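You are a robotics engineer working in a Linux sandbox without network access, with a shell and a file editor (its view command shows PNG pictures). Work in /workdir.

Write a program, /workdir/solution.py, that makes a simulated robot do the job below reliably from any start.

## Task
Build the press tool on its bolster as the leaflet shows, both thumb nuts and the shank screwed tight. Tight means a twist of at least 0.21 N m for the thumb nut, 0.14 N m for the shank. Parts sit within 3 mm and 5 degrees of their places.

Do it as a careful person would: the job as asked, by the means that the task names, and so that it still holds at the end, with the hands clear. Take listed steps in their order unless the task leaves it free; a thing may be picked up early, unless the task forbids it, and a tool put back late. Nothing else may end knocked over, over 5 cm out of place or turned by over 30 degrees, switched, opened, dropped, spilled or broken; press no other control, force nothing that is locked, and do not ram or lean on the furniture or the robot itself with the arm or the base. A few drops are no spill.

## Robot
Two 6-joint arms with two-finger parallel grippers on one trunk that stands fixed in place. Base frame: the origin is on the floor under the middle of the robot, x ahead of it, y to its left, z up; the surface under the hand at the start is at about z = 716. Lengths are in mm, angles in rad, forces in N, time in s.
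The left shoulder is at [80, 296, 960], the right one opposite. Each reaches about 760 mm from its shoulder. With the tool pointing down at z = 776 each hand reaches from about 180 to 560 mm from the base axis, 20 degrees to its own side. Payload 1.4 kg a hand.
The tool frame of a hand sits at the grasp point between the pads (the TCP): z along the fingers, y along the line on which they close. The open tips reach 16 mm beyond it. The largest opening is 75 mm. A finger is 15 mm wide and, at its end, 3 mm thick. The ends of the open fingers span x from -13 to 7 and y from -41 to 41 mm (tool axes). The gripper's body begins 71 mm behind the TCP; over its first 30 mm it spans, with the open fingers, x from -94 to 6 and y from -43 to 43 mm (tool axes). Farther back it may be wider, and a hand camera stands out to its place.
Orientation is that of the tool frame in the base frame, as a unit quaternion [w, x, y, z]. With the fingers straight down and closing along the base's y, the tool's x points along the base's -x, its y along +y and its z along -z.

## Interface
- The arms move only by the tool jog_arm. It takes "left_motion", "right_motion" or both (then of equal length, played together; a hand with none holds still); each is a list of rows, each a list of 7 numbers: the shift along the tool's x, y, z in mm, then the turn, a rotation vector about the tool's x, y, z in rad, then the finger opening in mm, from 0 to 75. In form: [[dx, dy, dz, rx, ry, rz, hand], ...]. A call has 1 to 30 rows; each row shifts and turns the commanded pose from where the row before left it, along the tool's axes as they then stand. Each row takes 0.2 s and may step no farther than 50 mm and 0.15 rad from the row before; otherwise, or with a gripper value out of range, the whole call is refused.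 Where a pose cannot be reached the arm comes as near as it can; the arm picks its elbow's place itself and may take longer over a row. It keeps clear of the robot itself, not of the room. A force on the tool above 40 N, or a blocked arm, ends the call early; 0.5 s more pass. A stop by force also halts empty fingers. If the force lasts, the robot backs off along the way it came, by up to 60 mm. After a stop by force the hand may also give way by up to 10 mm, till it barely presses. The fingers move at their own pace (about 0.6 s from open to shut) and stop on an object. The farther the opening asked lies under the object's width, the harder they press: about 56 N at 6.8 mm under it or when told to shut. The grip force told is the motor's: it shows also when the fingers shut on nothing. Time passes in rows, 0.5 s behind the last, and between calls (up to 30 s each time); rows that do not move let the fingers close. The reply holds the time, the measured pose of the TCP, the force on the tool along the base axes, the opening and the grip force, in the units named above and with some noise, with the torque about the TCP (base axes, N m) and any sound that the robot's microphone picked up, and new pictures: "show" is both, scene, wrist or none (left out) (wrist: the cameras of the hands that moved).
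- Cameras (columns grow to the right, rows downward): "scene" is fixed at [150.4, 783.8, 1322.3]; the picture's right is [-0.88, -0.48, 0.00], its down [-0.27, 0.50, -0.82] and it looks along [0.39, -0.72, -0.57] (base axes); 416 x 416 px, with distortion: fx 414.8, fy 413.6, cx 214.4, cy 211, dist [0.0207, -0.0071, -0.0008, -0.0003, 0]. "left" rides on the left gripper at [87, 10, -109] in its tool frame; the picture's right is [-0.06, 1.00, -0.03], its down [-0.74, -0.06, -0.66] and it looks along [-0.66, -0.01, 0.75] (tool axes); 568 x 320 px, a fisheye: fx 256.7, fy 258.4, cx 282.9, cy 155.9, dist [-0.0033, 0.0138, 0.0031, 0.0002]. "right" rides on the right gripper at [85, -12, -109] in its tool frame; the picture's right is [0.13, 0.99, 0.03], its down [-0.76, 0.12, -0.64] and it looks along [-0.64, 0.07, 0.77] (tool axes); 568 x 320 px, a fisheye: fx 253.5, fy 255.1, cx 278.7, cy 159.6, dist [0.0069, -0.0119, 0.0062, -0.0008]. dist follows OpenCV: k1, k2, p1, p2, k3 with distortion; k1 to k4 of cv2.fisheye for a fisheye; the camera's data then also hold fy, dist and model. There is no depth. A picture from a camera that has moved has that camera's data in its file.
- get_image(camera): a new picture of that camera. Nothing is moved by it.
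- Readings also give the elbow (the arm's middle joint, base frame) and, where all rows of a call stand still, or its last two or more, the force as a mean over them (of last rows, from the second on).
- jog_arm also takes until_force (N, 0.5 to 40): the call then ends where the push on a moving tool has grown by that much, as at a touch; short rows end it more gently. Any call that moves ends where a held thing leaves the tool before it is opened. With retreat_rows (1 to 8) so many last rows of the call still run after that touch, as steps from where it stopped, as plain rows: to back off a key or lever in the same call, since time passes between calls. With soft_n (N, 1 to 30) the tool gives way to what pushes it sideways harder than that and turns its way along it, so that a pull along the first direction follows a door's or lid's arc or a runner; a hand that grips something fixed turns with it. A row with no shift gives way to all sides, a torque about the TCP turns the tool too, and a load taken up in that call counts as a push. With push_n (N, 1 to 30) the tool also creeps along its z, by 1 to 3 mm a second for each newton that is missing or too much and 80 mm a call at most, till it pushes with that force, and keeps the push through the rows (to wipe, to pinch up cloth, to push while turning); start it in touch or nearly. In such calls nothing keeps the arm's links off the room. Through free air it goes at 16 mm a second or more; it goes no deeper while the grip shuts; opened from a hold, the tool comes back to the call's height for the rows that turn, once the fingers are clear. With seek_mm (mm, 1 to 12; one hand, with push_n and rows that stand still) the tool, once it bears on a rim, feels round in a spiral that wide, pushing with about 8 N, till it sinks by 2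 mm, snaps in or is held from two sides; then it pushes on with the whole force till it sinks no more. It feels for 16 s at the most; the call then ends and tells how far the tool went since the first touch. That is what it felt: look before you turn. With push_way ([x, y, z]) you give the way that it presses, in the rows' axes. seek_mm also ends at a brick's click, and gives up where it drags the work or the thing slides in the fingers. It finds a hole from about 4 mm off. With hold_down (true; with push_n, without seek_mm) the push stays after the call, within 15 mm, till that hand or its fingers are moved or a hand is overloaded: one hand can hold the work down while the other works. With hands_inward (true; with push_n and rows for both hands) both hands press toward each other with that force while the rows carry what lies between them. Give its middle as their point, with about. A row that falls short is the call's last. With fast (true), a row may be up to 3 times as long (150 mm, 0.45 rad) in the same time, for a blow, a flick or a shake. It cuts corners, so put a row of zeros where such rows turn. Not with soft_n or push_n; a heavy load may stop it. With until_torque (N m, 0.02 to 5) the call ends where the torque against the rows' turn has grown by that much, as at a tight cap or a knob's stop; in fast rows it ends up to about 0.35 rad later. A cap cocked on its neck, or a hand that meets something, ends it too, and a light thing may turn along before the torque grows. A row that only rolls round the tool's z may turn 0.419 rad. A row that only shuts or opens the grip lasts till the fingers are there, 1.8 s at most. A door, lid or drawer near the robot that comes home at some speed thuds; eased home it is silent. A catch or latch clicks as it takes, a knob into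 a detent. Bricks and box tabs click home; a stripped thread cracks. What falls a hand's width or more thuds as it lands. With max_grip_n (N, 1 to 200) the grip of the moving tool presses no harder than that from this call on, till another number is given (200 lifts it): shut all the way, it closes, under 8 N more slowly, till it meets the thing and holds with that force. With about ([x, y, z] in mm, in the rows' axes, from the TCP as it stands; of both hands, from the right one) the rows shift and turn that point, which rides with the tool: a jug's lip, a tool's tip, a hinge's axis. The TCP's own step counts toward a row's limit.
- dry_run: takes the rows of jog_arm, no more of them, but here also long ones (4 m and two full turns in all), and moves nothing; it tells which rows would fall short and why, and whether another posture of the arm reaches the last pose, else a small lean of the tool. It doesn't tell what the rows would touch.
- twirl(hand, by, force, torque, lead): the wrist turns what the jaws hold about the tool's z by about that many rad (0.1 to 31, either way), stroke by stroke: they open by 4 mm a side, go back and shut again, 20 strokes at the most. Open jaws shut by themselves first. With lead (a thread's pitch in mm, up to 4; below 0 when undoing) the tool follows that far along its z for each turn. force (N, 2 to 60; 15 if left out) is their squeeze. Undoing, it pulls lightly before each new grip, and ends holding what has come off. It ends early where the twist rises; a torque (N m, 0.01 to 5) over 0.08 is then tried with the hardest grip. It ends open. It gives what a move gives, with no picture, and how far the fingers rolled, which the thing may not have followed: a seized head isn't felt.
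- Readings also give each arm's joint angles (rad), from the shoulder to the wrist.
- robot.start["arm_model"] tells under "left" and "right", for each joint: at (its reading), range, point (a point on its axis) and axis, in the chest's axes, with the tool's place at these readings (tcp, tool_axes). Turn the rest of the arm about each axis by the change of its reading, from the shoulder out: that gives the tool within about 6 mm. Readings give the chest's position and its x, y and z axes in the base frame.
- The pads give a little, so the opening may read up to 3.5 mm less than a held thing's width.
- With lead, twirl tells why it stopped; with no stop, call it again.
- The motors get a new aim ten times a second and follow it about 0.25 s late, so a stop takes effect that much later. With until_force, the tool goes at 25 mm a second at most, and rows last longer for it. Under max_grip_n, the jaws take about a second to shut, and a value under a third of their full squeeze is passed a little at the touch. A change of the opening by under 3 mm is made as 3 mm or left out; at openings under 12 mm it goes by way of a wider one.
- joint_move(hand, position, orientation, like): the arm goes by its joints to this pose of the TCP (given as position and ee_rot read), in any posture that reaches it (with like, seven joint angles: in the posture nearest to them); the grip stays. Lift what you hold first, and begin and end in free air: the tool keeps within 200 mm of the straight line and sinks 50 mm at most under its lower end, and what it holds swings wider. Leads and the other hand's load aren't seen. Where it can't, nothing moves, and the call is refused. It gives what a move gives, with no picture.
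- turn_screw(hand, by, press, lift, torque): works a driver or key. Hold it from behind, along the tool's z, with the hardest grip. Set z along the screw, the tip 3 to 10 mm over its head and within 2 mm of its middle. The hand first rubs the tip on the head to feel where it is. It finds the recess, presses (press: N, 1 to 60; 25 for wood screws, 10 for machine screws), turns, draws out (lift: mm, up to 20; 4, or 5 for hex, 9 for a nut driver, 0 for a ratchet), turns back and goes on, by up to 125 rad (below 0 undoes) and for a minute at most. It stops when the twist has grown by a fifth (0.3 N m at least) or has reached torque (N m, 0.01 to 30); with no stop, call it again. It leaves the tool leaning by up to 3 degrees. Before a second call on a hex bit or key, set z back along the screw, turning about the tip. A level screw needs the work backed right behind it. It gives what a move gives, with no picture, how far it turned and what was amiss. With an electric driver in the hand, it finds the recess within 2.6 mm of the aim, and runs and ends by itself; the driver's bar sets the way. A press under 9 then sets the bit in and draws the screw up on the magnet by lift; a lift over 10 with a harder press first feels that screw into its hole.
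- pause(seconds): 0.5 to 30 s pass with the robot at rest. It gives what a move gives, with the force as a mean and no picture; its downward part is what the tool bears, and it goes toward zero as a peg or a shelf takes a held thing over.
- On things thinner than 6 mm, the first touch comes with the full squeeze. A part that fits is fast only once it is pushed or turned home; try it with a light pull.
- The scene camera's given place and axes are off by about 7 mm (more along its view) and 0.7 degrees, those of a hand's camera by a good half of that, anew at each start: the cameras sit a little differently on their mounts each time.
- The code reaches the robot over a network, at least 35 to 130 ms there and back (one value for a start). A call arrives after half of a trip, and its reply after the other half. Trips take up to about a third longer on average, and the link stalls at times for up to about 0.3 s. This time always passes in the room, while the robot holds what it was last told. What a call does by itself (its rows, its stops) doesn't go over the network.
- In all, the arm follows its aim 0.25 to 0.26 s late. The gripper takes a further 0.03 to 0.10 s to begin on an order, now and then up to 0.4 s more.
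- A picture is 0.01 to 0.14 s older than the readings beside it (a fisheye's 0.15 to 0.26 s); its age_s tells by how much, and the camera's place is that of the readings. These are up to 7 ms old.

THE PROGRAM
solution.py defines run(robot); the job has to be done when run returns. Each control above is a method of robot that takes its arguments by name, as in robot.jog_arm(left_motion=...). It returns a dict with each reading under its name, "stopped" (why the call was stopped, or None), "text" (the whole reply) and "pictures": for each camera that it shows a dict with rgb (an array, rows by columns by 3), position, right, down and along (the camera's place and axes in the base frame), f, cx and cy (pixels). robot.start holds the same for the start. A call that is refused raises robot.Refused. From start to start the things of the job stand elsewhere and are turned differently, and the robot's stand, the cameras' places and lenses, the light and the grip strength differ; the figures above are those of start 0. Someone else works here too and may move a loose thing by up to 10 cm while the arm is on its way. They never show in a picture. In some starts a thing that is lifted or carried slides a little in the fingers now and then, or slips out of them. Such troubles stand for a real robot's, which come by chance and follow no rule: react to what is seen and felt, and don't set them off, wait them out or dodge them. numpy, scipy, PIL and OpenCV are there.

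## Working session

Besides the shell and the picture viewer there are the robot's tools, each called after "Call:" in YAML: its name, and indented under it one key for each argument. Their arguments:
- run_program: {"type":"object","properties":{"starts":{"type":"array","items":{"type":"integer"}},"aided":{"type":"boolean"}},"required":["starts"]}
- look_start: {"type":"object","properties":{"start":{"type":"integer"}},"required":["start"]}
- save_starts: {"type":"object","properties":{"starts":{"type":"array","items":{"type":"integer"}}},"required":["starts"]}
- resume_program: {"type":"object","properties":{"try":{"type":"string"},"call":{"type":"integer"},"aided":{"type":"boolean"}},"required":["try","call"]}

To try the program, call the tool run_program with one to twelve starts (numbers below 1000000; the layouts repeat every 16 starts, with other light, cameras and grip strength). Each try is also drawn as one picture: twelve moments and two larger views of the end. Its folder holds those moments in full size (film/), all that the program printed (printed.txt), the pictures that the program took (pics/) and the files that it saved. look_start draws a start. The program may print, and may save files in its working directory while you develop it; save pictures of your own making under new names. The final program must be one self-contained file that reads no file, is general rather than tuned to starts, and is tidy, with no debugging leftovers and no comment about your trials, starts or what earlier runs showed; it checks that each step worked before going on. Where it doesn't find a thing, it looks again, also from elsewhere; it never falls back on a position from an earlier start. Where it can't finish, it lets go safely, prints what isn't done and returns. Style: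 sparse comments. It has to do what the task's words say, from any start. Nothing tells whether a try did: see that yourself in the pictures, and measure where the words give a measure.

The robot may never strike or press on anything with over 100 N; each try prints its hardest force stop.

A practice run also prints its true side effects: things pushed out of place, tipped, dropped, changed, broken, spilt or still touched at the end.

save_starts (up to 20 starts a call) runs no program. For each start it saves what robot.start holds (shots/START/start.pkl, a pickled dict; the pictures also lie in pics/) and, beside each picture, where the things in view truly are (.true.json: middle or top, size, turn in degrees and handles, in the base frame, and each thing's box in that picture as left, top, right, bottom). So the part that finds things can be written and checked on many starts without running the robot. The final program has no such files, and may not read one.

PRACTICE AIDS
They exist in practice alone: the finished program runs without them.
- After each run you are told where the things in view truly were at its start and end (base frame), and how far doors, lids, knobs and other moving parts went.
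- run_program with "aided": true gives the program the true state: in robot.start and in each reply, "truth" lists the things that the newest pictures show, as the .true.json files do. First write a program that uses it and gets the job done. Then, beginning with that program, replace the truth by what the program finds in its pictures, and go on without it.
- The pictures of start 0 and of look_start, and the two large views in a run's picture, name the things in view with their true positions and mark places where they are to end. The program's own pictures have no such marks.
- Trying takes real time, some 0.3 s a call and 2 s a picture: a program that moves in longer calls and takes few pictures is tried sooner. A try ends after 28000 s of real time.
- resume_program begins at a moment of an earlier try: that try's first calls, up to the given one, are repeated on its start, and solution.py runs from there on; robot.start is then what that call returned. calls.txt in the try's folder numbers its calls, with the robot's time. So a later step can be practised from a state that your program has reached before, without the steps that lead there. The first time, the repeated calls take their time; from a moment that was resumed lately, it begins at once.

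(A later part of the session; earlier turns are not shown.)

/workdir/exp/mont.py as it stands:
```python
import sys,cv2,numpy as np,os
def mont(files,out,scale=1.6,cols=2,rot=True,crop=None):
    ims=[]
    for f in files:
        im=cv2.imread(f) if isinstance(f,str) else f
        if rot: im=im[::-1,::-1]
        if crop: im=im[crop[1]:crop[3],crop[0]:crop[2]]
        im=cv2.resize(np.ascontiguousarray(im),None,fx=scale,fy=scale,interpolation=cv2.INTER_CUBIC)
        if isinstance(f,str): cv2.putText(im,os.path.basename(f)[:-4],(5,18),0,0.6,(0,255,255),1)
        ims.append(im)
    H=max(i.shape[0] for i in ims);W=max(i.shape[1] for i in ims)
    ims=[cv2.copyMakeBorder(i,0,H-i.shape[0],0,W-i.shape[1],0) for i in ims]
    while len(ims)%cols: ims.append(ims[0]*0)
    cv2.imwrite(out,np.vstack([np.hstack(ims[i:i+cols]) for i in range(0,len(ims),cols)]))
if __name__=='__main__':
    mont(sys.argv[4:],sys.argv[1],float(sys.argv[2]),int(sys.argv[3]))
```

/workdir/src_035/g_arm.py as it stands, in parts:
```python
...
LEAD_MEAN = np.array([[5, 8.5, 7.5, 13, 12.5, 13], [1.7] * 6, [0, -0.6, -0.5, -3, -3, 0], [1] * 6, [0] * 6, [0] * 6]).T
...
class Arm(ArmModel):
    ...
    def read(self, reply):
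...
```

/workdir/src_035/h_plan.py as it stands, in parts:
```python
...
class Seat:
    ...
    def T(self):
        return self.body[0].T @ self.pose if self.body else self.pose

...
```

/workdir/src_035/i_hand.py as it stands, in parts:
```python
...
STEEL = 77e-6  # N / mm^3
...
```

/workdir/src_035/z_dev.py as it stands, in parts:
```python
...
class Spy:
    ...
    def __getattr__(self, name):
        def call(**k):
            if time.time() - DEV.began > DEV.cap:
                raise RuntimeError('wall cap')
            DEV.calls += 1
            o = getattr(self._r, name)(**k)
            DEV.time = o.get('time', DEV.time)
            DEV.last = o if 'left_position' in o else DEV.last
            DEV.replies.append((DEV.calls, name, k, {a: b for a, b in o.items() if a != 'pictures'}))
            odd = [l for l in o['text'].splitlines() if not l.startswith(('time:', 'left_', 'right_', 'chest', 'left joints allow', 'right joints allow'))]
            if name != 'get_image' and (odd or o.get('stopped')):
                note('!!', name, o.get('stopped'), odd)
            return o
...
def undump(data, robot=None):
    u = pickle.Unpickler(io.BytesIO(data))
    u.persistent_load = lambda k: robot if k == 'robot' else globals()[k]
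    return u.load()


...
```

Call:
run_program:
  starts: [224,227,228,230,231,233,235,236,237,238]

```text
start 224: the program ran to its end; ended at 2683 s after 1814 calls; force stops 0; side effects: none; picture: runs/035_start224/film.png
truly, at the start (base frame, mm): guide pillar middle [561.0, 391.0, 766.0], turned -12.0 degrees; long dowel middle [549.0, 296.0, 747.0], turned 9.0 degrees; brass spacer middle [502.0, 198.0, 721.0], turned 85.0 degrees; pillar spring middle [385.0, 346.0, 737.0], turned 147.0 degrees; bronze guide bush middle [458.0, 400.0, 727.0], turned 145.0 degrees; guide pillar middle [555.0, 344.0, 766.0], turned 171.0 degrees; long dowel middle [544.0, 248.0, 747.0], turned 20.0 degrees; brass spacer middle [310.0, 27.0, 721.0], turned 138.0 degrees; pillar spring middle [711.0, 332.0, 737.0], turned -89.0 degrees; bronze guide bush middle [360.0, 144.0, 727.0], turned 112.0 degrees; die plate middle [333.0, -245.0, 723.0], turned -152.0 degrees; stripper plate middle [581.0, 2.0, 721.0], turned 153.0 degrees; punch plate middle [585.0, -277.0, 738.0], turned 27.0 degrees; thin punch middle [395.0, -62.0, 738.0], turned -150.0 degrees; thick punch middle [430.0, 337.0, 738.0], turned 84.0 degrees; thin punch middle [647.0, 344.0, 738.0], turned -115.0 degrees
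truly, at the end (base frame, mm): guide pillar middle [476.0, 119.0, 766.0], turned 149.0 degrees; pillar spring middle [455.0, -5.0, 757.0], turned 33.0 degrees; bronze guide bush middle [477.0, 119.0, 789.0], turned -144.0 degrees; guide pillar middle [454.0, -5.0, 766.0], turned 123.0 degrees; pillar spring middle [475.0, 119.0, 757.0], turned 172.0 degrees; bronze guide bush middle [453.0, -5.0, 789.0], turned 11.0 degrees; die plate middle [466.0, 56.0, 743.0], turned -98.0 degrees; stripper plate middle [465.0, 56.0, 764.0], turned 81.0 degrees; punch plate middle [465.0, 57.0, 805.0], turned 79.0 degrees; head plate middle [465.0, 57.0, 811.0], turned 79.0 degrees; thumb nut middle [472.0, 91.0, 824.0], turned -90.0 degrees; thumb nut middle [458.0, 22.0, 824.0], turned -107.0 degrees; shank middle [465.0, 57.0, 832.0], turned 46.0 degrees; pin stand middle [527.0, 323.0, 727.0], turned -97.0 degrees
Trying again: the bush is not where it was.
Trying again: the shank is not where it was.
The press tool is built and screwed tight.

start 227: the program ran to its end; ended at 2029 s after 1472 calls; force stops 0; side effects: none; picture: runs/035_start227/film.png
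truly, at the start (base frame, mm): guide pillar middle [536.0, 274.0, 778.0], turned -174.0 degrees; long dowel middle [524.0, 174.0, 757.0], turned 16.0 degrees; brass spacer middle [308.0, -96.0, 730.0], turned 166.0 degrees; pillar spring middle [383.0, 283.0, 747.0], turned 174.0 degrees; bronze guide bush middle [298.0, -10.0, 737.0], turned -71.0 degrees; guide pillar middle [530.0, 224.0, 778.0], turned -147.0 degrees; long dowel middle [518.0, 124.0, 757.0], turned 137.0 degrees; brass spacer middle [482.0, 405.0, 730.0], turned -101.0 degrees; pillar spring middle [534.0, 340.0, 747.0], turned -39.0 degrees; bronze guide bush middle [348.0, 77.0, 737.0], turned -23.0 degrees; die plate middle [336.0, -216.0, 732.0], turned 169.0 degrees; stripper plate middle [452.0, -166.0, 730.0], turned 6.0 degrees; punch plate middle [443.0, -381.0, 749.0], turned -168.0 degrees; thin punch middle [549.0, -5.0, 749.0], turned -165.0 degrees; thick punch middle [342.0, 407.0, 749.0], turned 112.0 degrees; thin punch middle [602.0, 76.0, 749.0], turned 38.0 degrees
truly, at the end (base frame, mm): guide pillar middle [462.0, 49.0, 778.0], turned -21.0 degrees; pillar spring middle [465.0, -82.0, 768.0], turned 123.0 degrees; bronze guide bush middle [463.0, -82.0, 801.0], turned 168.0 degrees; guide pillar middle [464.0, -82.0, 778.0], turned -169.0 degrees; bronze guide bush middle [463.0, 49.0, 801.0], turned 69.0 degrees; die plate middle [463.0, -17.0, 753.0], turned -87.0 degrees; stripper plate middle [464.0, -17.0, 775.0], turned 92.0 degrees; punch plate middle [463.0, -17.0, 818.0], turned -90.0 degrees; head plate middle [463.0, -17.0, 824.0], turned -91.0 degrees; thumb nut middle [463.0, -53.0, 838.0], turned 125.0 degrees; thumb nut middle [464.0, 20.0, 837.0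], turned -81.0 degrees; shank middle [463.0, -17.0, 846.0], turned -105.0 degrees
The press tool is built and screwed tight.

start 228: the program ran to its end; ended at 3248 s after 2252 calls; force stops 0; side effects: none; picture: runs/035_start228/film.png
truly, at the start (base frame, mm): guide pillar middle [506.0, 326.0, 781.0], turned 103.0 degrees; long dowel middle [530.0, 230.0, 761.0], turned -5.0 degrees; brass spacer middle [306.0, 307.0, 734.0], turned 15.0 degrees; pillar spring middle [395.0, 218.0, 750.0], turned 110.0 degrees; bronze guide bush middle [614.0, 245.0, 741.0], turned -174.0 degrees; guide pillar middle [518.0, 278.0, 781.0], turned -12.0 degrees; long dowel middle [542.0, 182.0, 761.0], turned -149.0 degrees; brass spacer middle [327.0, 137.0, 734.0], turned -74.0 degrees; pillar spring middle [498.0, 416.0, 750.0], turned -62.0 degrees; bronze guide bush middle [493.0, 481.0, 741.0], turned 152.0 degrees; die plate middle [360.0, -355.0, 736.0], turned 52.0 degrees; stripper plate middle [353.0, -45.0, 734.0], turned 78.0 degrees; punch plate middle [550.0, -315.0, 752.0], turned 91.0 degrees; thin punch middle [389.0, 151.0, 752.0], turned 168.0 degrees; thick punch middle [600.0, 31.0, 752.0], turned 157.0 degrees; thin punch middle [358.0, 434.0, 752.0], turned -21.0 degrees
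truly, at the end (base frame, mm): guide pillar middle [469.0, 16.0, 781.0], turned 76.0 degrees; brass spacer middle [482.0, -10.0, 768.0], turned -135.0 degrees; pillar spring middle [534.0, -97.0, 771.0], turned 140.0 degrees; guide pillar middle [534.0, -96.0, 781.0], turned -171.0 degrees; pillar spring middle [469.0, 16.0, 771.0], turned -137.0 degrees; bronze guide bush middle [470.0, 16.0, 804.0], turned 95.0 degrees; die plate middle [501.0, -40.0, 757.0], turned -59.0 degrees; stripper plate middle [501.0, -40.0, 778.0], turned -60.0 degrees; punch plate middle [501.0, -40.0, 821.0], turned 119.0 degrees; head plate middle [501.0, -40.0, 826.0], turned 119.0 degrees; thumb nut middle [484.0, -8.0, 840.0], turned -6.0 degrees; thumb nut middle [519.0, -72.0, 840.0], turned -40.0 degrees; shank middle [501.0, -40.0, 848.0], turned 9.0 degrees
Trying again: the right arm was stopped: out of reach.
Trying again: the punch plate does not go in.
The press tool is built and screwed tight.

start 230: the program ran to its end; ended at 2216 s after 1514 calls; force stops 0; side effects: none; picture: runs/035_start230/film.png
truly, at the start (base frame, mm): guide pillar middle [519.0, 447.0, 773.0], turned -132.0 degrees; long dowel middle [498.0, 345.0, 752.0], turned -138.0 degrees; brass spacer middle [332.0, 108.0, 724.0], turned 53.0 degrees; pillar spring middle [679.0, 373.0, 741.0], turned 130.0 degrees; bronze guide bush middle [315.0, 353.0, 731.0], turned -144.0 degrees; guide pillar middle [508.0, 396.0, 773.0], turned 174.0 degrees; long dowel middle [488.0, 294.0, 752.0], turned 57.0 degrees; brass spacer middle [649.0, 193.0, 724.0], turned -9.0 degrees; pillar spring middle [382.0, 204.0, 741.0], turned -80.0 degrees; bronze guide bush middle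 [412.0, 490.0, 731.0], turned 101.0 degrees; die plate middle [426.0, -260.0, 726.0], turned 37.0 degrees; stripper plate middle [549.0, -133.0, 724.0], turned 108.0 degrees; punch plate middle [640.0, -286.0, 743.0], turned -162.0 degrees; thin punch middle [429.0, 160.0, 743.0], turned 70.0 degrees; thick punch middle [470.0, 171.0, 743.0], turned -135.0 degrees; thin punch middle [595.0, -3.0, 743.0], turned -89.0 degrees
truly, at the end (base frame, mm): guide pillar middle [496.0, 111.0, 773.0], turned -176.0 degrees; pillar spring middle [496.0, 111.0, 763.0], turned 27.0 degrees; bronze guide bush middle [501.0, -25.0, 797.0], turned 128.0 degrees; guide pillar middle [501.0, -25.0, 773.0], turned -19.0 degrees; pillar spring middle [502.0, -25.0, 763.0], turned -121.0 degrees; bronze guide bush middle [496.0, 111.0, 797.0], turned 118.0 degrees; die plate middle [498.0, 42.0, 748.0], turned -87.0 degrees; stripper plate middle [499.0, 43.0, 770.0], turned 93.0 degrees; punch plate middle [498.0, 43.0, 815.0], turned -89.0 degrees; head plate middle [498.0, 44.0, 821.0], turned -89.0 degrees; thumb nut middle [498.0, 81.0, 835.0], turned 158.0 degrees; thumb nut middle [499.0, 5.0, 835.0], turned -21.0 degrees; shank middle [498.0, 44.0, 844.0], turned -89.0 degrees; pin stand middle [476.0, 376.0, 731.0], turned -101.0 degrees
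The press tool is built and screwed tight.

start 231: the program ran to its end; ended at 2385 s after 1645 calls; force stops 0; side effects: none; picture: runs/035_start231/film.png
truly, at the start (base frame, mm): guide pillar middle [501.0, 272.0, 778.0], turned 118.0 degrees; long dowel middle [532.0, 174.0, 758.0], turned 23.0 degrees; brass spacer middle [298.0, 199.0, 730.0], turned 60.0 degrees; pillar spring middle [518.0, 370.0, 747.0], turned 20.0 degrees; bronze guide bush middle [571.0, 270.0, 737.0], turned -85.0 degrees; guide pillar middle [516.0, 223.0, 778.0], turned 12.0 degrees; long dowel middle [547.0, 125.0, 758.0], turned -173.0 degrees; brass spacer middle [367.0, 202.0, 730.0], turned -78.0 degrees; pillar spring middle [311.0, 76.0, 747.0], turned 14.0 degrees; bronze guide bush middle [283.0, -73.0, 737.0], turned 103.0 degrees; die plate middle [577.0, -410.0, 732.0], turned 155.0 degrees; stripper plate middle [366.0, -178.0, 730.0], turned -69.0 degrees; punch plate middle [548.0, -97.0, 749.0], turned 105.0 degrees; thin punch middle [299.0, 392.0, 749.0], turned 13.0 degrees; thick punch middle [321.0, -84.0, 749.0], turned 36.0 degrees; thin punch middle [505.0, 14.0, 749.0], turned 154.0 degrees
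truly, at the end (base frame, mm): guide pillar middle [437.0, 15.0, 778.0], turned 45.0 degrees; pillar spring middle [437.0, 15.0, 768.0], turned -68.0 degrees; bronze guide bush middle [438.0, 15.0, 802.0], turned -121.0 degrees; guide pillar middle [444.0, -119.0, 778.0], turned -18.0 degrees; brass spacer middle [443.0, -89.0, 765.0], turned 136.0 degrees; pillar spring middle [444.0, -119.0, 768.0], turned -56.0 degrees; bronze guide bush middle [443.0, -119.0, 802.0], turned 50.0 degrees; die plate middle [441.0, -52.0, 754.0], turned -86.0 degrees; stripper plate middle [441.0, -53.0, 775.0], turned -86.0 degrees; punch plate middle [441.0, -52.0, 820.0], turned -88.0 degrees; head plate middle [440.0, -52.0, 825.0], turned -88.0 degrees; thumb nut middle [440.0, -15.0, 839.0], turned 1.0 degrees; thumb nut middle [442.0, -90.0, 839.0], turned -127.0 degrees; shank middle [440.0, -52.0, 848.0], turned 104.0 degrees
Trying again: the bush is not where it was.
Trying again: the bush is not where it was.
Trying again: the bush is not where it was.
The press tool is built and screwed tight.

start 233: the program ran to its end; ended at 2502 s after 1698 calls; force stops 0; side effects: none; picture: runs/035_start233/film.png
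truly, at the start (base frame, mm): guide pillar middle [488.0, 359.0, 771.0], turned -70.0 degrees; long dowel middle [524.0, 264.0, 751.0], turned -87.0 degrees; brass spacer middle [651.0, 324.0, 724.0], turned 97.0 degrees; pillar spring middle [342.0, 354.0, 740.0], turned 147.0 degrees; bronze guide bush middle [359.0, 435.0, 731.0], turned -35.0 degrees; guide pillar middle [506.0, 312.0, 771.0], turned 85.0 degrees; brass spacer middle [335.0, -114.0, 724.0], turned -9.0 degrees; pillar spring middle [719.0, 256.0, 740.0], turned 58.0 degrees; bronze guide bush middle [313.0, 451.0, 731.0], turned 50.0 degrees; die plate middle [326.0, -9.0, 726.0], turned -67.0 degrees; stripper plate middle [360.0, -368.0, 724.0], turned 91.0 degrees; punch plate middle [555.0, -341.0, 742.0], turned -105.0 degrees; thin punch middle [352.0, 165.0, 742.0], turned -26.0 degrees; thick punch middle [604.0, 438.0, 742.0], turned 134.0 degrees; thin punch middle [543.0, 23.0, 742.0], turned 144.0 degrees; head plate middle [431.0, -215.0, 725.0], turned -171.0 degrees
truly, at the end (base frame, mm): guide pillar middle [464.0, 40.0, 771.0], turned 5.0 degrees; pillar spring middle [463.0, 40.0, 762.0], turned -157.0 degrees; bronze guide bush middle [452.0, -91.0, 795.0], turned -117.0 degrees; guide pillar middle [453.0, -91.0, 771.0], turned -116.0 degrees; brass spacer middle [456.0, -62.0, 759.0], turned 57.0 degrees; pillar spring middle [454.0, -91.0, 762.0], turned -22.0 degrees; bronze guide bush middle [465.0, 40.0, 795.0], turned 95.0 degrees; die plate middle [458.0, -25.0, 747.0], turned -93.0 degrees; stripper plate middle [459.0, -26.0, 768.0], turned -94.0 degrees; punch plate middle [459.0, -26.0, 812.0], turned 84.0 degrees; thick punch middle [459.0, -26.0,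 789.0], turned 39.0 degrees; head plate middle [458.0, -26.0, 818.0], turned -96.0 degrees; thumb nut middle [462.0, 11.0, 831.0], turned -124.0 degrees; thumb nut middle [455.0, -63.0, 831.0], turned 54.0 degrees; shank middle [458.0, -26.0, 840.0], turned 6.0 degrees; pin stand middle [489.0, 279.0, 731.0], turned -70.0 degrees
Trying again: the punch plate does not go in.
The press tool is built and screwed tight.

start 235: the program ran to its end; ended at 1997 s after 1391 calls; force stops 0; side effects: none; picture: runs/035_start235/film.png
truly, at the start (base frame, mm): guide pillar middle [468.0, 276.0, 772.0], turned -179.0 degrees; long dowel middle [502.0, 179.0, 751.0], turned -29.0 degrees; brass spacer middle [572.0, 205.0, 723.0], turned -156.0 degrees; pillar spring middle [537.0, 344.0, 740.0], turned 142.0 degrees; bronze guide bush middle [342.0, 378.0, 730.0], turned -170.0 degrees; guide pillar middle [485.0, 228.0, 772.0], turned -112.0 degrees; long dowel middle [519.0, 130.0, 751.0], turned -1.0 degrees; brass spacer middle [304.0, 307.0, 723.0], turned -141.0 degrees; pillar spring middle [242.0, -109.0, 740.0], turned -156.0 degrees; bronze guide bush middle [311.0, 115.0, 730.0], turned -158.0 degrees; die plate middle [313.0, -450.0, 725.0], turned -146.0 degrees; stripper plate middle [362.0, -252.0, 723.0], turned -4.0 degrees; punch plate middle [552.0, -310.0, 742.0], turned 166.0 degrees; thin punch middle [359.0, 263.0, 742.0], turned 24.0 degrees; thick punch middle [353.0, 211.0, 742.0], turned -149.0 degrees; thin punch middle [277.0, 347.0, 742.0], turned -119.0 degrees
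truly, at the end (base frame, mm): guide pillar middle [462.0, -28.0, 772.0], turned 56.0 degrees; long dowel middle [444.0, -52.0, 751.0], turned -98.0 degrees; pillar spring middle [462.0, -28.0, 762.0], turned -57.0 degrees; bronze guide bush middle [463.0, -28.0, 796.0], turned 19.0 degrees; guide pillar middle [383.0, -137.0, 772.0], turned 169.0 degrees; pillar spring middle [383.0, -138.0, 762.0], turned 170.0 degrees; bronze guide bush middle [382.0, -137.0, 796.0], turned 59.0 degrees; die plate middle [422.0, -83.0, 747.0], turned -125.0 degrees; stripper plate middle [423.0, -83.0, 769.0], turned 55.0 degrees; punch plate middle [422.0, -82.0, 814.0], turned -127.0 degrees; thick punch middle [422.0, -83.0, 790.0], turned 115.0 degrees; head plate middle [422.0, -82.0, 820.0], turned -127.0 degrees; thumb nut middle [445.0, -52.0, 833.0], turned 135.0 degrees; thumb nut middle [400.0, -112.0, 834.0], turned -173.0 degrees; shank middle [422.0, -82.0, 843.0], turned 66.0 degrees
The press tool is built and screwed tight.

start 236: the program ran to its end; ended at 3031 s after 2025 calls; force stops 1, the hardest at 40 N; side effects: none; picture: runs/035_start236/film.png
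truly, at the start (base frame, mm): guide pillar middle [576.0, 404.0, 778.0], turned -110.0 degrees; long dowel middle [557.0, 305.0, 758.0], turned -58.0 degrees; brass spacer middle [666.0, 455.0, 731.0], turned -174.0 degrees; pillar spring middle [477.0, 515.0, 747.0], turned 59.0 degrees; bronze guide bush middle [527.0, 184.0, 738.0], turned -83.0 degrees; guide pillar middle [567.0, 355.0, 778.0], turned -68.0 degrees; long dowel middle [547.0, 256.0, 758.0], turned 170.0 degrees; brass spacer middle [408.0, 285.0, 731.0], turned -89.0 degrees; pillar spring middle [407.0, 21.0, 747.0], turned 176.0 degrees; bronze guide bush middle [454.0, 325.0, 738.0], turned -150.0 degrees; die plate middle [427.0, -378.0, 733.0], turned 107.0 degrees; stripper plate middle [388.0, -134.0, 731.0], turned 38.0 degrees; punch plate middle [589.0, -190.0, 749.0], turned -133.0 degrees; thin punch middle [415.0, 134.0, 749.0], turned -87.0 degrees; thick punch middle [422.0, 470.0, 749.0], turned -72.0 degrees; thin punch middle [688.0, 332.0, 749.0], turned 101.0 degrees
truly, at the end (base frame, mm): guide pillar middle [490.0, 81.0, 778.0], turned -163.0 degrees; pillar spring middle [490.0, 80.0, 768.0], turned -28.0 degrees; bronze guide bush middle [552.0, -35.0, 801.0], turned -90.0 degrees; guide pillar middle [553.0, -35.0, 778.0], turned -89.0 degrees; pillar spring middle [554.0, -34.0, 768.0], turned -179.0 degrees; bronze guide bush middle [490.0, 82.0, 801.0], turned -74.0 degrees; die plate middle [522.0, 23.0, 754.0], turned 120.0 degrees; stripper plate middle [522.0, 23.0, 775.0], turned 119.0 degrees; punch plate middle [521.0, 24.0, 819.0], turned -62.0 degrees; head plate middle [521.0, 24.0, 824.0], turned 118.0 degrees; thumb nut middle [504.0, 56.0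, 838.0], turned -47.0 degrees; thumb nut middle [538.0, -9.0, 838.0], turned 89.0 degrees; shank middle [521.0, 24.0, 847.0], turned 160.0 degrees; pin stand middle [536.0, 335.0, 738.0], turned -101.0 degrees
Trying again: the left arm was stopped: stopped in row 1 (left hand): the force on the tool passed its limit at 40 N (the readings are from after the stop); the commanded pose is now the measured one.
Trying again: the left arm was stopped: stopped in row 6 (left hand): the held thing left the tool; the commanded pose is now the measured one.
The press tool is built and screwed tight.

start 237: the program ran to its end; ended at 2795 s after 1872 calls; force stops 0; side effects: none; picture: runs/035_start237/film.png
truly, at the start (base frame, mm): guide pillar middle [517.0, 265.0, 777.0], turned 30.0 degrees; long dowel middle [516.0, 163.0, 757.0], turned -60.0 degrees; brass spacer middle [515.0, 400.0, 729.0], turned -10.0 degrees; pillar spring middle [365.0, 188.0, 746.0], turned 94.0 degrees; bronze guide bush middle [323.0, 12.0, 736.0], turned -129.0 degrees; guide pillar middle [516.0, 214.0, 777.0], turned 147.0 degrees; long dowel middle [516.0, 112.0, 757.0], turned 117.0 degrees; brass spacer middle [442.0, 58.0, 729.0], turned 160.0 degrees; pillar spring middle [531.0, 53.0, 746.0], turned -81.0 degrees; bronze guide bush middle [312.0, 266.0, 736.0], turned -30.0 degrees; die plate middle [632.0, -258.0, 731.0], turned -101.0 degrees; stripper plate middle [427.0, -279.0, 729.0], turned -77.0 degrees; punch plate middle [520.0, -269.0, 748.0], turned 100.0 degrees; thin punch middle [574.0, -107.0, 748.0], turned -147.0 degrees; thick punch middle [343.0, 346.0, 748.0], turned -36.0 degrees; thin punch middle [395.0, 156.0, 748.0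], turned -149.0 degrees
truly, at the end (base frame, mm): guide pillar middle [456.0, 0.0, 778.0], turned -179.0 degrees; pillar spring middle [456.0, 0.0, 768.0], turned 67.0 degrees; bronze guide bush middle [456.0, -134.0, 801.0], turned -147.0 degrees; guide pillar middle [457.0, -134.0, 778.0], turned 125.0 degrees; pillar spring middle [457.0, -134.0, 768.0], turned -55.0 degrees; bronze guide bush middle [457.0, 0.0, 801.0], turned -167.0 degrees; die plate middle [457.0, -67.0, 753.0], turned -89.0 degrees; stripper plate middle [457.0, -67.0, 774.0], turned 91.0 degrees; punch plate middle [456.0, -67.0, 819.0], turned -91.0 degrees; head plate middle [456.0, -68.0, 824.0], turned -91.0 degrees; thumb nut middle [455.0, -104.0, 839.0], turned -81.0 degrees; thumb nut middle [457.0, -30.0, 838.0], turned 164.0 degrees; shank middle [456.0, -68.0, 847.0], turned -153.0 degrees
Trying again: the thin punch jams.
Trying again: the thin punch jams.
The press tool is built and screwed tight.

start 238: the program ran to its end; ended at 2459 s after 1770 calls; force stops 1, the hardest at 40 N; side effects: none; picture: runs/035_start238/film.png
truly, at the start (base frame, mm): guide pillar middle [493.0, 224.0, 771.0], turned -176.0 degrees; long dowel middle [475.0, 124.0, 750.0], turned -8.0 degrees; brass spacer middle [227.0, 262.0, 723.0], turned -73.0 degrees; pillar spring middle [309.0, -82.0, 740.0], turned -100.0 degrees; bronze guide bush middle [374.0, 166.0, 730.0], turned -71.0 degrees; guide pillar middle [484.0, 174.0, 771.0], turned -118.0 degrees; long dowel middle [466.0, 74.0, 750.0], turned 155.0 degrees; brass spacer middle [511.0, 362.0, 723.0], turned 22.0 degrees; pillar spring middle [566.0, 261.0, 740.0], turned 141.0 degrees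; bronze guide bush middle [342.0, 266.0, 730.0], turned 168.0 degrees; die plate middle [577.0, -356.0, 725.0], turned 43.0 degrees; stripper plate middle [539.0, 4.0, 723.0], turned -47.0 degrees; punch plate middle [441.0, -320.0, 742.0], turned -109.0 degrees; thin punch middle [321.0, 97.0, 742.0], turned 48.0 degrees; thick punch middle [321.0, 16.0, 742.0], turned 118.0 degrees; thin punch middle [580.0, 135.0, 742.0], turned 2.0 degrees
truly, at the end (base frame, mm): guide pillar middle [405.0, -14.0, 771.0], turned -10.0 degrees; pillar spring middle [480.0, -123.0, 761.0], turned 164.0 degrees; bronze guide bush middle [479.0, -124.0, 794.0], turned -127.0 degrees; guide pillar middle [480.0, -123.0, 771.0], turned -77.0 degrees; long dowel middle [464.0, -99.0, 750.0], turned 127.0 degrees; brass spacer middle [421.0, -38.0, 758.0], turned 163.0 degrees; pillar spring middle [404.0, -14.0, 761.0], turned 58.0 degrees; bronze guide bush middle [405.0, -13.0, 794.0], turned -146.0 degrees; die plate middle [442.0, -69.0, 746.0], turned -54.0 degrees; stripper plate middle [442.0, -68.0, 768.0], turned -54.0 degrees; punch plate middle [442.0, -69.0, 812.0], turned 123.0 degrees; thin punch middle [453.0, -84.0, 788.0], turned -103.0 degrees; thick punch middle [442.0, -69.0, 788.0], turned 13.0 degrees; thin punch middle [432.0, -53.0, 788.0], turned -114.0 degrees; head plate middle [443.0, -69.0, 817.0], turned 124.0 degrees; thumb nut middle [463.0, -100.0, 831.0], turned -113.0 degrees
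Trying again: the die plate is not where it was.
Trying again: the left arm was stopped: stopped in row 6 (left hand): the held thing left the tool; the commanded pose is now the measured one.
Trying again: the left arm was stopped: stopped in row 1 (left hand): the force on the tool passed its limit at 40 N (the readings are from after the stop); the commanded pose is now the measured one.
The press tool is built and screwed tight.
```

```bash
cd /workdir; python exp/st.py 035; grep -h -E "TROUBLE|!!" runs/035_start*/log.txt | cut -c1-150 | sed 's/^\[[0-9]* [0-9]*\]//' | awk '{$1=$1};1' | cut -d'[' -f1 | sort | uniq -c | sort -rn | head -20
```

```text
dowel  P 11111111111121311111 F 22221222222221212122 h -0.5 1.0 e [0.29 0.31 0.31] 0.38 sh [0.17 0.33 0.35]
die pl P 1111111121 F 0110001001 h 0.0 0.0 e [0.51 0.51 0.52] 0.54 sh [0.65 0.76 0.77]
spacer P 11111111111111111111 F 00000000000000000000 h -0.5 0.0 e [0.34 0.37 0.38] 0.42 sh [0.44 0.56 0.57]
stripp P 1221111211 F 1100000001 h -0.5 0.0 e [0.61 0.63 0.66] 0.68 sh [0.6  0.64 0.7 ]
pillar P 11111111112111112111 F 10011011011001111001 h -0.5 1.5 e [0.37 0.39 0.4 ] 0.46 sh [0.28 0.38 0.41]
spring P 11111111111111111111 F 01100101111001111101 h -2.0 2.0 e [0.48 0.49 0.49] 0.52 sh [0.   0.39 0.5 ]
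bush   P 11111111111211111111 F 01000100000000000000 h -1.0 0.0 e [0.35 0.38 0.4 ] 0.44 sh [0.4  0.45 0.48]
punch  P 9294292629 F 3101111011 h -0.5 0.5 e [0.58 0.61 0.63] 0.66 sh [0.27 0.49 0.55]
thin p P 11111211111111111111 F 10111100011011110111 h 0.0 0.5 e [0.25 0.47 0.48] 0.56 sh [0.   0.53 0.56]
thick  P 1121111221 F 1100111001 h 0.0 0.5 e [0.49 0.51 0.52] 0.53 sh [0.53 0.55 0.58]
head p P 2443423258 F 1001101011 h -1.0 0.0 e [0.56 0.64 0.66] 0.66 sh [0.64 0.66 0.68]
thumb  P 11111121111111131111 F 11010000001100110100 h -1.5 0.5 e [0.42 0.43 0.44] 0.48 sh [0.54 0.55 0.57]
shank  P 1111111111 F 0011001100 h -0.5 1.0 e [0.21 0.28 0.34] 0.48 sh [0.35 0.46 0.6 ]
arrival [ 3.5  6.6 11.  15.2] [(16, '235', '95'), (16, '230', '95'), (17, '238', '109'), (17, '231', '803'), (17, '231', '98'), (18, '228', '775')]
   1709 !! jog_arm None 
    227 !! joint_move None 
    135 !! again 
     35 !! held up 
      8 !! coarse 0.32 
      6 !! coarse 0.37 
      6 !! coarse 0.25 
      5 !! coarse 0.39 
      5 !! coarse 0.35 
      5 !! coarse 0.20 
      4 TROUBLE the bush is not where it was
      4 !! coarse 0.55 
      4 !! coarse 0.53 
      4 !! coarse 0.48 
      4 !! coarse 0.38 
      4 !! coarse 0.36 
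      4 !! coarse 0.31 
      4 !! coarse 0.24 
      4 !! coarse 0.22 
      4 !! coarse 0.21 
```

View /workdir/runs/035_start238/film.png

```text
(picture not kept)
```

```bash
cd /workdir; grep -h "!! j" runs/035_start*/log.txt | sed 's/^\[[0-9]* [0-9]*\]//; s/[0-9.]\+/N/g' | cut -c1-220 | sort | uniq -c | sort -rn | head -12; grep "held up" runs/035_start*/log.txt | sed 's/runs.035_start//; s/.log.txt//' | cut -c1-80 | paste - - | head -20
```

```text
   1708  !! jog_arm None ['stops so far: N, the hardest at N N']
    227  !! joint_move None ['stops so far: N, the hardest at N N']
      2  !! jog_arm stopped in row N (left hand): the force on the tool passed its limit at N N (the readings are from after the stop); the commanded pose is now the measured one ['stops so far: N, the hardest at N N', 'stopped 
      1  !! jog_arm stopped in row N (left hand): the held thing left the tool; the commanded pose is now the measured one ['stops so far: N, the hardest at N N', 'stopped in row N (left hand): the held thing left the tool; the 
      1  !! jog_arm stopped in row N (left hand): the held thing left the tool; the commanded pose is now the measured one ['stopped in row N (left hand): the held thing left the tool; the commanded pose is now the measured one'
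      1  !! jog_arm None ['right hand out of reach, approached as far as the arm can: row N (row N: joint N at its end (N is at the shoulder); short by N mm and N rad)']
224:[693 1056] !! held up [42.  13.7 12.4 12.3]	224:[717 1090] !! held up [0.8 8.4 8.1 8.2]
224:[773 1164] !! held up [3.2 4.4 4.6 4.3]	224:[784 1176] !! held up [3.  4.4 4.7 4.9]
224:[793 1187] !! held up [1.5 4.9 4.7 4.7]	224:[803 1198] !! held up [5.  6.2 6.4]
224:[810 1206] !! held up [6.2 6.4 6.2]	224:[817 1214] !! held up [6.4 7.  4.6]
224:[888 1312] !! held up [-7.2  5.1  5.1  5. ]	224:[898 1323] !! held up [5.  8.2 5.9]
224:[908 1334] !! held up [4.9 7.6 7.3]	224:[1017 1467] !! held up [0.2 1.2 8.7 8.8 8.2]
224:[1028 1483] !! held up [5.4 6.6 7. ]	224:[1041 1500] !! held up [6.2 6.8 4.6]
224:[1048 1508] !! held up [5.1 7.3 7.2]	228:[759 1086] !! held up [11.2  7.2 23.4]
228:[778 1116] !! held up [32.4  8.1 10.6 20.5]	228:[831 1185] !! held up [-3.1  4.4  9.   8.3  8.5]
228:[850 1213] !! held up [ 0.6  3.8 14.2 14.8 14.8]	228:[871 1241] !! held up [-1.9  3.  11.4  9.   9.3]
228:[1167 1638] !! held up [-2.2 -4.6  7.3  9.5  9.5]	228:[1231 1720] !! held up [9.9 9.9 9.7]
228:[1531 2159] !! held up [ 3.5 11.8 12.  12. ]	231:[1034 1506] !! held up [ 1.9 11.1 11.3 11.3]
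231:[1055 1533] !! held up [ 5.  10.9 11.2]	233:[722 1053] !! held up [-11.4   9.7  10.    9.9]
233:[768 1117] !! held up [-2.5 10.   9.9  9.2]	233:[824 1185] !! held up [-9.9 10.6 10.8 10.5]
233:[854 1225] !! held up [-5.8 -3.7  8.2  8.4  8.8]	236:[912 1357] !! held up [22.  -2.7 13.9  8.8  9.1]
236:[966 1435] !! held up [ 3.3 12.  12.   9.5]	238:[780 1070] !! held up [34.4 17.8  5.5  5.1  5.9]
238:[799 1097] !! held up [6.9 5.7 5.7]	238:[1167 1598] !! held up [ 4.  11.5 11.5 11.8]
238:[1182 1615] !! held up [ 2.6 11.5 11.8 11.9]	
```

```bash
cd /workdir; sed -i "s/'right joints allow'))\]/'right joints allow', 'stops so far'))]/" src/z_dev.py; rng(){ ./lg $1 | grep -v "stops so far: [0-9], the hardest at [0-9]* N'\]$" | awk -v a=$2 -v b=$3 '{n=substr($1,2)+0} n>=a&&n<=b' | cut -c1-150; }; declare -f rng > rng.sh; rng 035_start224 680 830 | grep -v -E "align|look|base" | head -120
```

```text
[680 1033] GRIP punch plate -0.50 [0.2 -0.2 -1]
[681 1033] !! coarse 0.64 [-8 0 0]
[681 1033] track [0 0] 0 [0 0.1 0 0 -0.3 -2.8] 0.87
[681 1033] way 3.03 [(array([577., -280., 0]), np.int64(1), 24, np.float64(0.0)), (array([459., 56., 67]), np.int64(1), 24, np.float64(1.03))]
[682 1036] route 20.00 -62.64 5.21
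[682 1036] route 40.00 -42.64 8.22
[682 1036] route 60.00 -22.64 11.20
[682 1036] route 80.00 -2.64 14.00
[682 1036] route 100.00 17.36 23.62
[685 1042] route 0.00 -42.72 20.22
[689 1048] !! coarse 0.00 [0 0 0]
[690 1048] slide 0.00 -2 -135.55
[690 1048] track [0 -1] 0 [-0.1 0.1 1.1 -0.4 -1.6 -1.5] 0.52
[690 1048] SIGHT [11 12.9 77.8] [53 -49.9 -3.7]
[690 1048] reach 0 [-5.8 -8.4 -42] [-2.5 2.3 0.2] 21.90
[691 1052] trim [-4 0 120 -72 0 -10] left [0 -1 13 12 0 1]
[691 1052] reach 1 [-4.9 -4.3 -13.7] [-1.7 1.7 -0.2] 7.98
[692 1054] trim [0 20 0 28 0 0] left [0 19 0 8 1 -1]
[692 1054] reach 2 [-1 -1.4 -12.4] [-1.1 0.8 -0.1] 6.38
[693 1056] trim [0 22 0 6 3 0] left [0 20 1 1 10 1]
[693 1056] !! held up [42 13.7 12.4 12.3]
[696 1058] slide 18.31 -1 -169.57
[696 1058] track [0 0] 0 [0 0.1 -0.1 -0.3 0.3 -1.6] 0.55
[696 1058] SIGHT [10.2 9.2 83.6] [55.5 -58.8 9]
[696 1058] reach 0 [-4.8 -4.5 -47.8] [-2.7 2.8 -0.6] 24.43
[697 1061] trim [0 0 120 -110 4 8] left [-2 -3 29 1 10 3]
[697 1061] reach 1 [-7.4 -9.7 -25.2] [-3.6 3.2 -0.5] 14.82
[698 1063] trim [0 35 0 53 13 0] left [0 31 0 7 1 0]
[698 1063] reach 2 [-0.1 -0.3 -20.6] [-1.4 1.5 -0.2] 10.51
[699 1065] trim [0 38 0 0 0 0] left [0 16 0 1 0 0]
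[699 1065] reach 3 [0.3 0.1 -9.1] [-0.6 0.6 -0.1] 4.65
[700 1066] trim [0 17 0 0 0 0] left [0 14 -1 0 0 0]
[700 1066] reach 4 [0.3 0.4 -7.6] [-0.5 0.4 -0.1] 3.87
[702 1066] slide 0.00 -2 -116.45
[702 1066] track [0 -1] -12 [-0.8 -0.3 0.4 1.4 -8.3 7] 0.46
[702 1066] SIGHT [2.6 2.7 44.9] [39.5 -18.2 -8.8]
[702 1066] reach 0 [-0.2 -0.5 -9.5] [-1.8 0.6 2.2] 4.16
[703 1070] trim [0 18 0 4 0 -10] left [0 9 1 5 1 1]
[703 1070] reach 1 [-1 -0.8 -5] [-1.6 0.5 -0.3] 3.41
[705 1073] trim [0 10 0 6 0 0] left [-1 1 0 1 -1 -1]
[705 1073] reach 2 [0.4 0.1 0.1] [-1 -0.1 0] 1.27
[706 1075] trim [0 0 0 0 0 -1] left [0 0 0 4 0 -2]
[706 1075] reach 3 [-0.3 -0.5 0] [-1.1 0 0.1] 1.60
[707 1077] trim [0 0 0 2 0 0] left [1 0 0 0 1 0]
[707 1077] reach 4 [0 -0.1 0.1] [-1.1 -0.1 0] 1.13
[709 1079] !! coarse 0.62 [-4 0 0]
[709 1079] !! again [12.3 3.7 2.2 3.3 -0.8 -5.8]
[711 1080] !! again [5.5 2.4 3.2 2.6 -3.9 -1.5]
[713 1082] track [1 1] 24 [-0.3 0 -0.4 -0.6 -5.5 -0.7] 0.72
[713 1082] SIGHT [0 -2.7 21.7] [-9 16 8.1]
[713 1082] PECK punch plate 1 [0 0] [-1.9 -0.7 -8.1] [0 -2.7] -7.42
[713 1082] reach 0 [1.3 3.9 -0.8] [0.9 -1.4 -0.5] 2.72
[715 1086] trim [6 -15 38 -51 9 11] left [3 12 12 -7 -3 -2]
[715 1086] reach 1 [-2.6 0.6 -8.4] [-0.2 0.7 0.3] 4.48
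[716 1088] trim [0 15 0 5 -11 -2] left [0 15 -1 2 -5 2]
[716 1088] reach 2 [-1.5 0.8 -8.1] [-0.2 0.4 0] 4.17
[717 1090] trim [3 15 0 0 0 3] left [2 15 0 0 0 2]
[717 1090] !! held up [0.8 8.4 8.1 8.2]
[720 1092] slide 0 0 -157.05
[720 1092] track [0 0] 12 [-0.2 -0.1 -0.3 -0.3 -8 1.8] 0.60
[720 1092] SIGHT [4.2 4 46.4] [10.3 -20.9 -1.8]
[720 1092] reach 0 [-1.6 -1.7 -10.6] [-0.2 0.7 0.1] 5.49
[721 1095] trim [0 0 37 -23 0 0] left [0 -4 8 3 1 0]
[721 1095] reach 1 [-1.2 -1.7 -2.4] [0 0.5 0.2] 1.66
[723 1098] trim [-3 3 0 8 -7 -3] left [0 -4 0 -4 2 1]
[723 1098] reach 2 [1 0.6 1.6] [0.3 -0.6 -0.1] 1.18
[725 1098] track [0 0] 0 [0.2 0.1 0.4 -0.9 7.3 -1.3] 0.52
[725 1098] SIGHT [-0.7 -0.4 34.2] [-5.3 3.4 3.7]
[725 1098] reach 0 [1.5 1.1 1.1] [0.7 -0.6 -0.9] 3.87
[726 1101] trim [0 0 0 -8 0 3] left [0 0 1 -3 2 -1]
[726 1101] reach 1 [0.7 0 0.4] [0.4 -0.5 0] 1.52
[727 1103] trim [0 0 0 0 2 -2] left [0 0 7 -2 2 -1]
[727 1103] reach 2 [-0.1 -1 -1.8] [0.2 -0.2 -0.3] 2.11
[728 1105] trim [0 0 0 3 3 0] left [0 0 0 1 7 0]
[728 1105] reach 3 [0.7 -0.9 -1.7] [0.1 -0.5 -0.6] 2.52
[729 1107] trim [0 0 0 0 6 0] left [-1 0 0 0 1 -1]
[729 1107] reach 4 [0.3 -0.4 -1.7] [0.3 -0.3 -0.2] 1.20
[732 1109] track [0 0] 0 [0.3 0.1 -0.3 0.6 4.8 -4] 0.84
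[732 1109] SIGHT [1.5 -1.6 21.5] [-19.4 22.9 2.3]
[732 1109] PECK punch plate 3 [0 0] [-2.5 -0.7 -8.8] [1.5 -1.6] -6.88
[732 1109] reach 0 [-0.2 2.8 -0.6] [1.5 -1.7 -0.2] 2.70
[734 1114] trim [4 -35 77 -77 0 5] left [1 11 13 -10 -3 1]
[734 1114] reach 1 [-1.8 0.5 -7.7] [0 0.4 0] 3.97
[735 1116] trim [0 0 29 -24 -7 3] left [0 0 14 -4 -7 -1]
[735 1116] reach 2 [-2.6 -0.2 -3.9] [-0.1 0.5 0.3] 2.40
[737 1118] trim [0 6 0 8 -8 0] left [0 2 2 3 5 0]
[737 1118] reach 3 [-0.3 -1.2 -2.1] [-0.4 -0.3 0] 1.32
[739 1121] trim [0 3 0 4 5 -3] left [0 2 0 3 -1 4]
[739 1121] reach 4 [-1.3 0 -1.2] [0 0 -0.4] 0.96
[740 1121] !! coarse 0.00 [0 0 0]
[741 1121] track [-3 -1] 24 [-0.4 0.1 0.3 -0.1 -7.5 2.1] 0.39
[741 1121] SIGHT [-1.3 4.7 22.9] [-9 1.8 -3.5]
[741 1121] reach 0 [2.9 -3.4 -2.5] [0.9 -0.5 0.9] 9.02
[743 1125] trim [-12 3 0 0 -16 -10] left [1 9 -2 2 4 1]
[743 1125] reach 1 [0.4 -1 -6] [-0.2 -0.7 0.1] 2.92
[745 1128] trim [0 9 0 0 5 -2] left [0 8 1 -1 7 2]
[745 1128] reach 2 [0.4 -1.3 -5.9] [-0.2 -0.7 -1.1] 3.44
[747 1131] trim [0 8 0 3 7 0] left [-1 -1 -2 -3 5 0]
[747 1131] reach 3 [2 -0.2 -0.1] [0.4 -1.4 -1] 4.43
[748 1133] trim [0 0 0 -6 8 0] left [1 -1 1 0 5 0]
[748 1133] reach 4 [0.1 -0.5 -0.2] [0.4 -1 -0.6] 1.59
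[750 1134] !! coarse 0.51 [0 0 0]
[751 1134] track [0 0] -12 [0 0.1 0.2 1.5 3.8 1.6] 0.37
[751 1134] SIGHT [-0.4 2.5 19.8] [15.7 3.2 -8]
[751 1134] PECK punch plate 4 [0 0] [0.7 3.2 4.5] [-0.4 2.5] 5.83
[751 1134] reach 0 [1.4 -1.7 1.1] [-0.5 -0.6 0.5] 1.56
[752 1138] trim [0 0 0 0 9 -13] left [0 4 0 1 7 -3]
[752 1138] reach 1 [0.8 -1.1 0.7] [-0.4 -0.3 0] 0.90
[753 1138] !! coarse 0.48 [0 0 0]
[754 1138] track [0 0] 0 [0.5 0.1 -0.1 0.3 6.6 1.3] 0.39
[754 1138] SIGHT [-0.5 2.6 19.5] [8.3 4.1 -6.5]
[754 1138] reach 0 [1.4 -1.8 0.9] [-0.1 -0.7 1.6] 4.87
[756 1142] trim [0 -3 0 3 10 -12] left [-1 9 1 -4 -1 -2]
[756 1142] reach 1 [0.6 0.1 -5.3] [0.2 0.3 -0.1] 1.94
[758 1145] trim [0 9 0 0 2 0] left [-1 8 0 1 2 1]
[758 1145] reach 2 [0.6 -0.3 -5.1] [0.2 0.3 -0.6] 2.13
[760 1148] trim [0 8 0 0 4 0] left [-1 7 0 0 2 0]
[760 1148] reach 3 [0.7 -0.4 -4.5] [0.3 0.3 -0.7] 2.26
[762 1151] trim [0 7 0 0 4 0] left [-2 7 0 0 1 -1]
[762 1151] reach 4 [1 -0.7 -4] [0.4 0.4 -0.5] 2.78
```

```bash
cd /workdir/exp; export OMP_NUM_THREADS=1; cat > t66.py <<'EOF'
from off import *
H=[]
for f in sorted(glob.glob('../runs/03[45]_start*/*_state_end.pkl')):
    job=undump(open(f,'rb').read())
    for a in job.arms: H.append(a.habit)
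H=np.array(H);print(len(H));print(H.mean(0).T);print(H.std(0).T);print(LEAD_MEAN.T)
print({n:round(STEEL*s.volume,2) for n,s in job.bench.shapes.items()})
EOF
python t66.py; cat st.py | tail -15
```

```text
32
[[ 8.14  9.02  7.85 14.35 15.86 14.88]
 [ 1.7   1.98  1.73  1.77  1.79  1.7 ]
 [ 0.   -0.55 -0.45 -0.6  -7.25 -0.  ]
 [ 1.    0.68  0.7   0.74  0.9   0.97]
 [-0.04  0.06  0.   -0.16 -0.04 -0.07]
 [ 0.03 -0.29  0.   -0.   -0.   -0.13]]
[[1.16 0.64 1.79 1.79 1.74 1.44]
 [0.   0.09 0.15 0.12 0.08 0.  ]
 [0.   0.07 0.34 2.46 4.24 0.  ]
 [0.   0.22 0.3  0.29 0.28 0.07]
 [0.18 0.73 0.   1.26 0.21 0.45]
 [0.2  1.49 0.   1.4  0.02 0.72]]
[[ 5.   8.5  7.5 13.  12.5 13. ]
 [ 1.7  1.7  1.7  1.7  1.7  1.7]
 [ 0.  -0.6 -0.5 -3.  -3.   0. ]
 [ 1.   1.   1.   1.   1.   1. ]
 [ 0.   0.   0.   0.   0.   0. ]
 [ 0.   0.   0.   0.   0.   0. ]]
{'bolster': np.float64(25.41), 'punch plate': np.float64(7.63), 'die plate': np.float64(4.61), 'stripper plate': np.float64(3.26), 'head plate': np.float64(3.96), 'spring': np.float64(0.95), 'bush': np.float64(0.41), 'spacer': np.float64(0.21), 'thumb nut': np.float64(0.48), 'thin punch': np.float64(0.24), 'thick punch': np.float64(0.48), 'shank': np.float64(1.79), 'dowel': np.float64(0.31), 'pillar': np.float64(1.41), 'rack': np.float64(33.52)}
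    pecks=0;share=1;fresh=False;force=0
    for l in open(f):
        if not l.startswith('['): continue
        h,r=l.split('] ',1);r=r.strip()
        if r.startswith('route'): fresh=True
        elif r.startswith('reach 0') and fresh: A.append((np.hypot(*num(r)[1:3]),s,h[1:].split()[0]));fresh=False
        elif r.startswith('GRIP'): pecks=0;share=1;force=0
        elif r.startswith('PECK'): pecks+=1
        elif r.startswith('lower'): force=max(force,num(r)[0])
        elif r.startswith('track'): share=min(share,num(r)[-1])
        elif r.startswith('SEEN') and pecks:
            n=re.match(r'SEEN ([a-z ]+) ',r)[1];v=num(r);D[n].append((pecks,force,v[1],v[4],share));pecks=0
for n,v in D.items():
    v=np.array(v);print(n[:6].ljust(6),'P',''.join(f'{min(int(x),9)}' for x in v[:,0]),'F',''.join(str(int(x//6)) for x in v[:,1]),'h',v[:,2].min(),v[:,2].max(),'e',np.sort(v[:,3])[:3],np.median(v[:,3]).round(2),'sh',np.sort(v[:,4])[:3])
print('arrival',np.percentile([a[0] for a in A],[50,80,95,99]).round(1),[(round(a),s,c) for a,s,c in sorted(A)[-6:]])
```

```bash
cd /workdir/exp; export OMP_NUM_THREADS=1; cat > t66.py <<'EOF'
from off import *
for st in ('fit_pillar','fit_thin_punch','end'):
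    H=[];C=[]
    for d in sorted(glob.glob('../runs/03[45]_start*/')):
        f=sorted(glob.glob(d+f'*_state_{st}.pkl'))
        if not f: continue
        job=undump(open(f[0],'rb').read())
        a=job.arms[1];H.append(a.habit);C.append(np.sqrt(a.habit_cov[:,3,3]))
    H=np.array(H);print(st,len(H));print(H.mean(0).T[:4],H.std(0).T[3],np.mean(C,0))
EOF
python t66.py
```

```text
fit_pillar 20
[[ 8.09  9.45  7.93 13.9  14.93 14.55]
 [ 1.7   1.94  1.73  1.71  1.71  1.7 ]
 [ 0.   -0.46 -0.43 -2.1  -3.74 -0.  ]
 [ 1.    0.82  0.9   0.86  0.79  0.99]] [0.   0.17 0.12 0.24 0.28 0.04] [0.3  0.15 0.26 0.21 0.16 0.3 ]
fit_thin_punch 18
[[ 8.35  9.45  7.87 14.32 15.44 14.98]
 [ 1.7   1.97  1.73  1.73  1.72  1.7 ]
 [ 0.   -0.52 -0.4  -1.35 -5.38 -0.  ]
 [ 1.    0.51  0.61  0.54  0.6   0.95]] [0.   0.06 0.19 0.18 0.2  0.1 ] [0.3  0.07 0.17 0.09 0.07 0.28]
end 16
[[ 8.55  9.34  7.99 14.66 15.97 15.38]
 [ 1.7   2.    1.75  1.74  1.79  1.7 ]
 [ 0.   -0.58 -0.44 -1.18 -9.14 -0.  ]
 [ 1.    0.53  0.57  0.6   0.72  0.97]] [0.   0.07 0.24 0.17 0.22 0.1 ] [0.3  0.06 0.15 0.08 0.05 0.28]
```

```bash
cd /workdir; . ./rng.sh; for s in 236 238; do n=$(grep "passed its limit" runs/035_start$s/log.txt | head -1 | sed 's/^\[\([0-9]*\).*/\1/'); echo == $s $n; rng 035_start$s $((n-12)) $((n+3)) | grep -v -E "align|look|base" | tail -26; done
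```

```text
== 236 711
[700 1046] route 80.00 44.11 16.51
[702 1051] lined up 8.14
[703 1051] reach 0 [2.2 -0.3 2.2] [0.1 -0.4 -0.3] 1.29
[704 1054] trim [0 0 0 -9 0 -8] left [-2 -1 1 -3 -1 -1]
[704 1054] reach 1 [0.9 0.5 1.9] [-0.1 0 -0.1] 0.66
[706 1055] confirm [0 0 0] 0.66 0.54
[706 1055] reach 0 [1.1 0.6 -4.3] [0 -0.2 0.1] 1.02
[707 1056] reach 0 [-0.6 0.7 -5.7] [0 0 0.1] 5.76
[708 1058] trim [0 14 0 -10 4 3] left [-5 -1 0 -8 -7 -2]
[708 1058] reach 1 [2.4 0 2] [-0.6 -0.7 -0.1] 2.77
[709 1060] trim [-4 0 0 -13 -9 0] left [4 -1 0 -1 3 -1]
[709 1060] reach 2 [-0.8 -1.8 1.2] [0.2 -0.2 -0.2] 1.90
[710 1062] trim [5 0 0 0 0 -6] left [-1 0 0 0 -2 1]
[710 1062] reach 3 [-0.4 0 1.1] [-0.1 -0.1 0.1] 1.16
[711 1063] !! jog_arm stopped in row 1 (left hand): the force on the tool passed its limit at 40 N (the readings are from after the stop); the command
[711 1063] TROUBLE the left arm was stopped: stopped in row 1 (left hand): the force on the tool passed its limit at 40 N (the readings are from after
== 238 707
[696 958] SEEN bush 0.00 -0.50 87.88 37.80 0.41 [-0.2 0.1 -0.2] 0.64
[696 958] PLAN bush [337.6 270.3 11.7]
[696 958] way 3.23 [(array([338., 270., 0]), np.int64(0), 0, np.float64(0.0)), (array([401., -9., 64]), np.int64(0), 0, np.float64(1.23))]
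[696 958] route 20.00 -94.04 14.68
[696 958] route 40.00 -74.04 27.00
[698 966] route 0.00 -120.34 17.64
[700 969] lined up 8.04
[701 969] reach 0 [2.1 -0.1 1.6] [0.1 -0.1 0.2] 1.12
[703 970] confirm [-0.4 0.4 0] 0.69 0.58
[703 970] reach 0 [2.4 0.2 -5] [0.1 -0.5 0.2] 1.47
[704 972] trim [0 14 0 -22 3 4] left [-5 2 -1 1 0 -2]
[704 972] reach 1 [-0.5 1 -0.4] [0.2 0.1 -0.1] 0.52
[705 973] reach 0 [1.5 -0.1 -5.1] [-0.1 -0.4 0.1] 5.26
[706 975] trim [0 16 0 -21 0 0] left [-4 1 -1 -1 0 -2]
[706 975] reach 1 [0.6 -0.1 0.3] [-0.1 -0.2 0.1] 0.60
[707 976] !! jog_arm stopped in row 1 (left hand): the force on the tool passed its limit at 40 N (the readings are from after the stop); the commande
[707 976] TROUBLE the left arm was stopped: stopped in row 1 (left hand): the force on the tool passed its limit at 40 N (the readings are from after 
```

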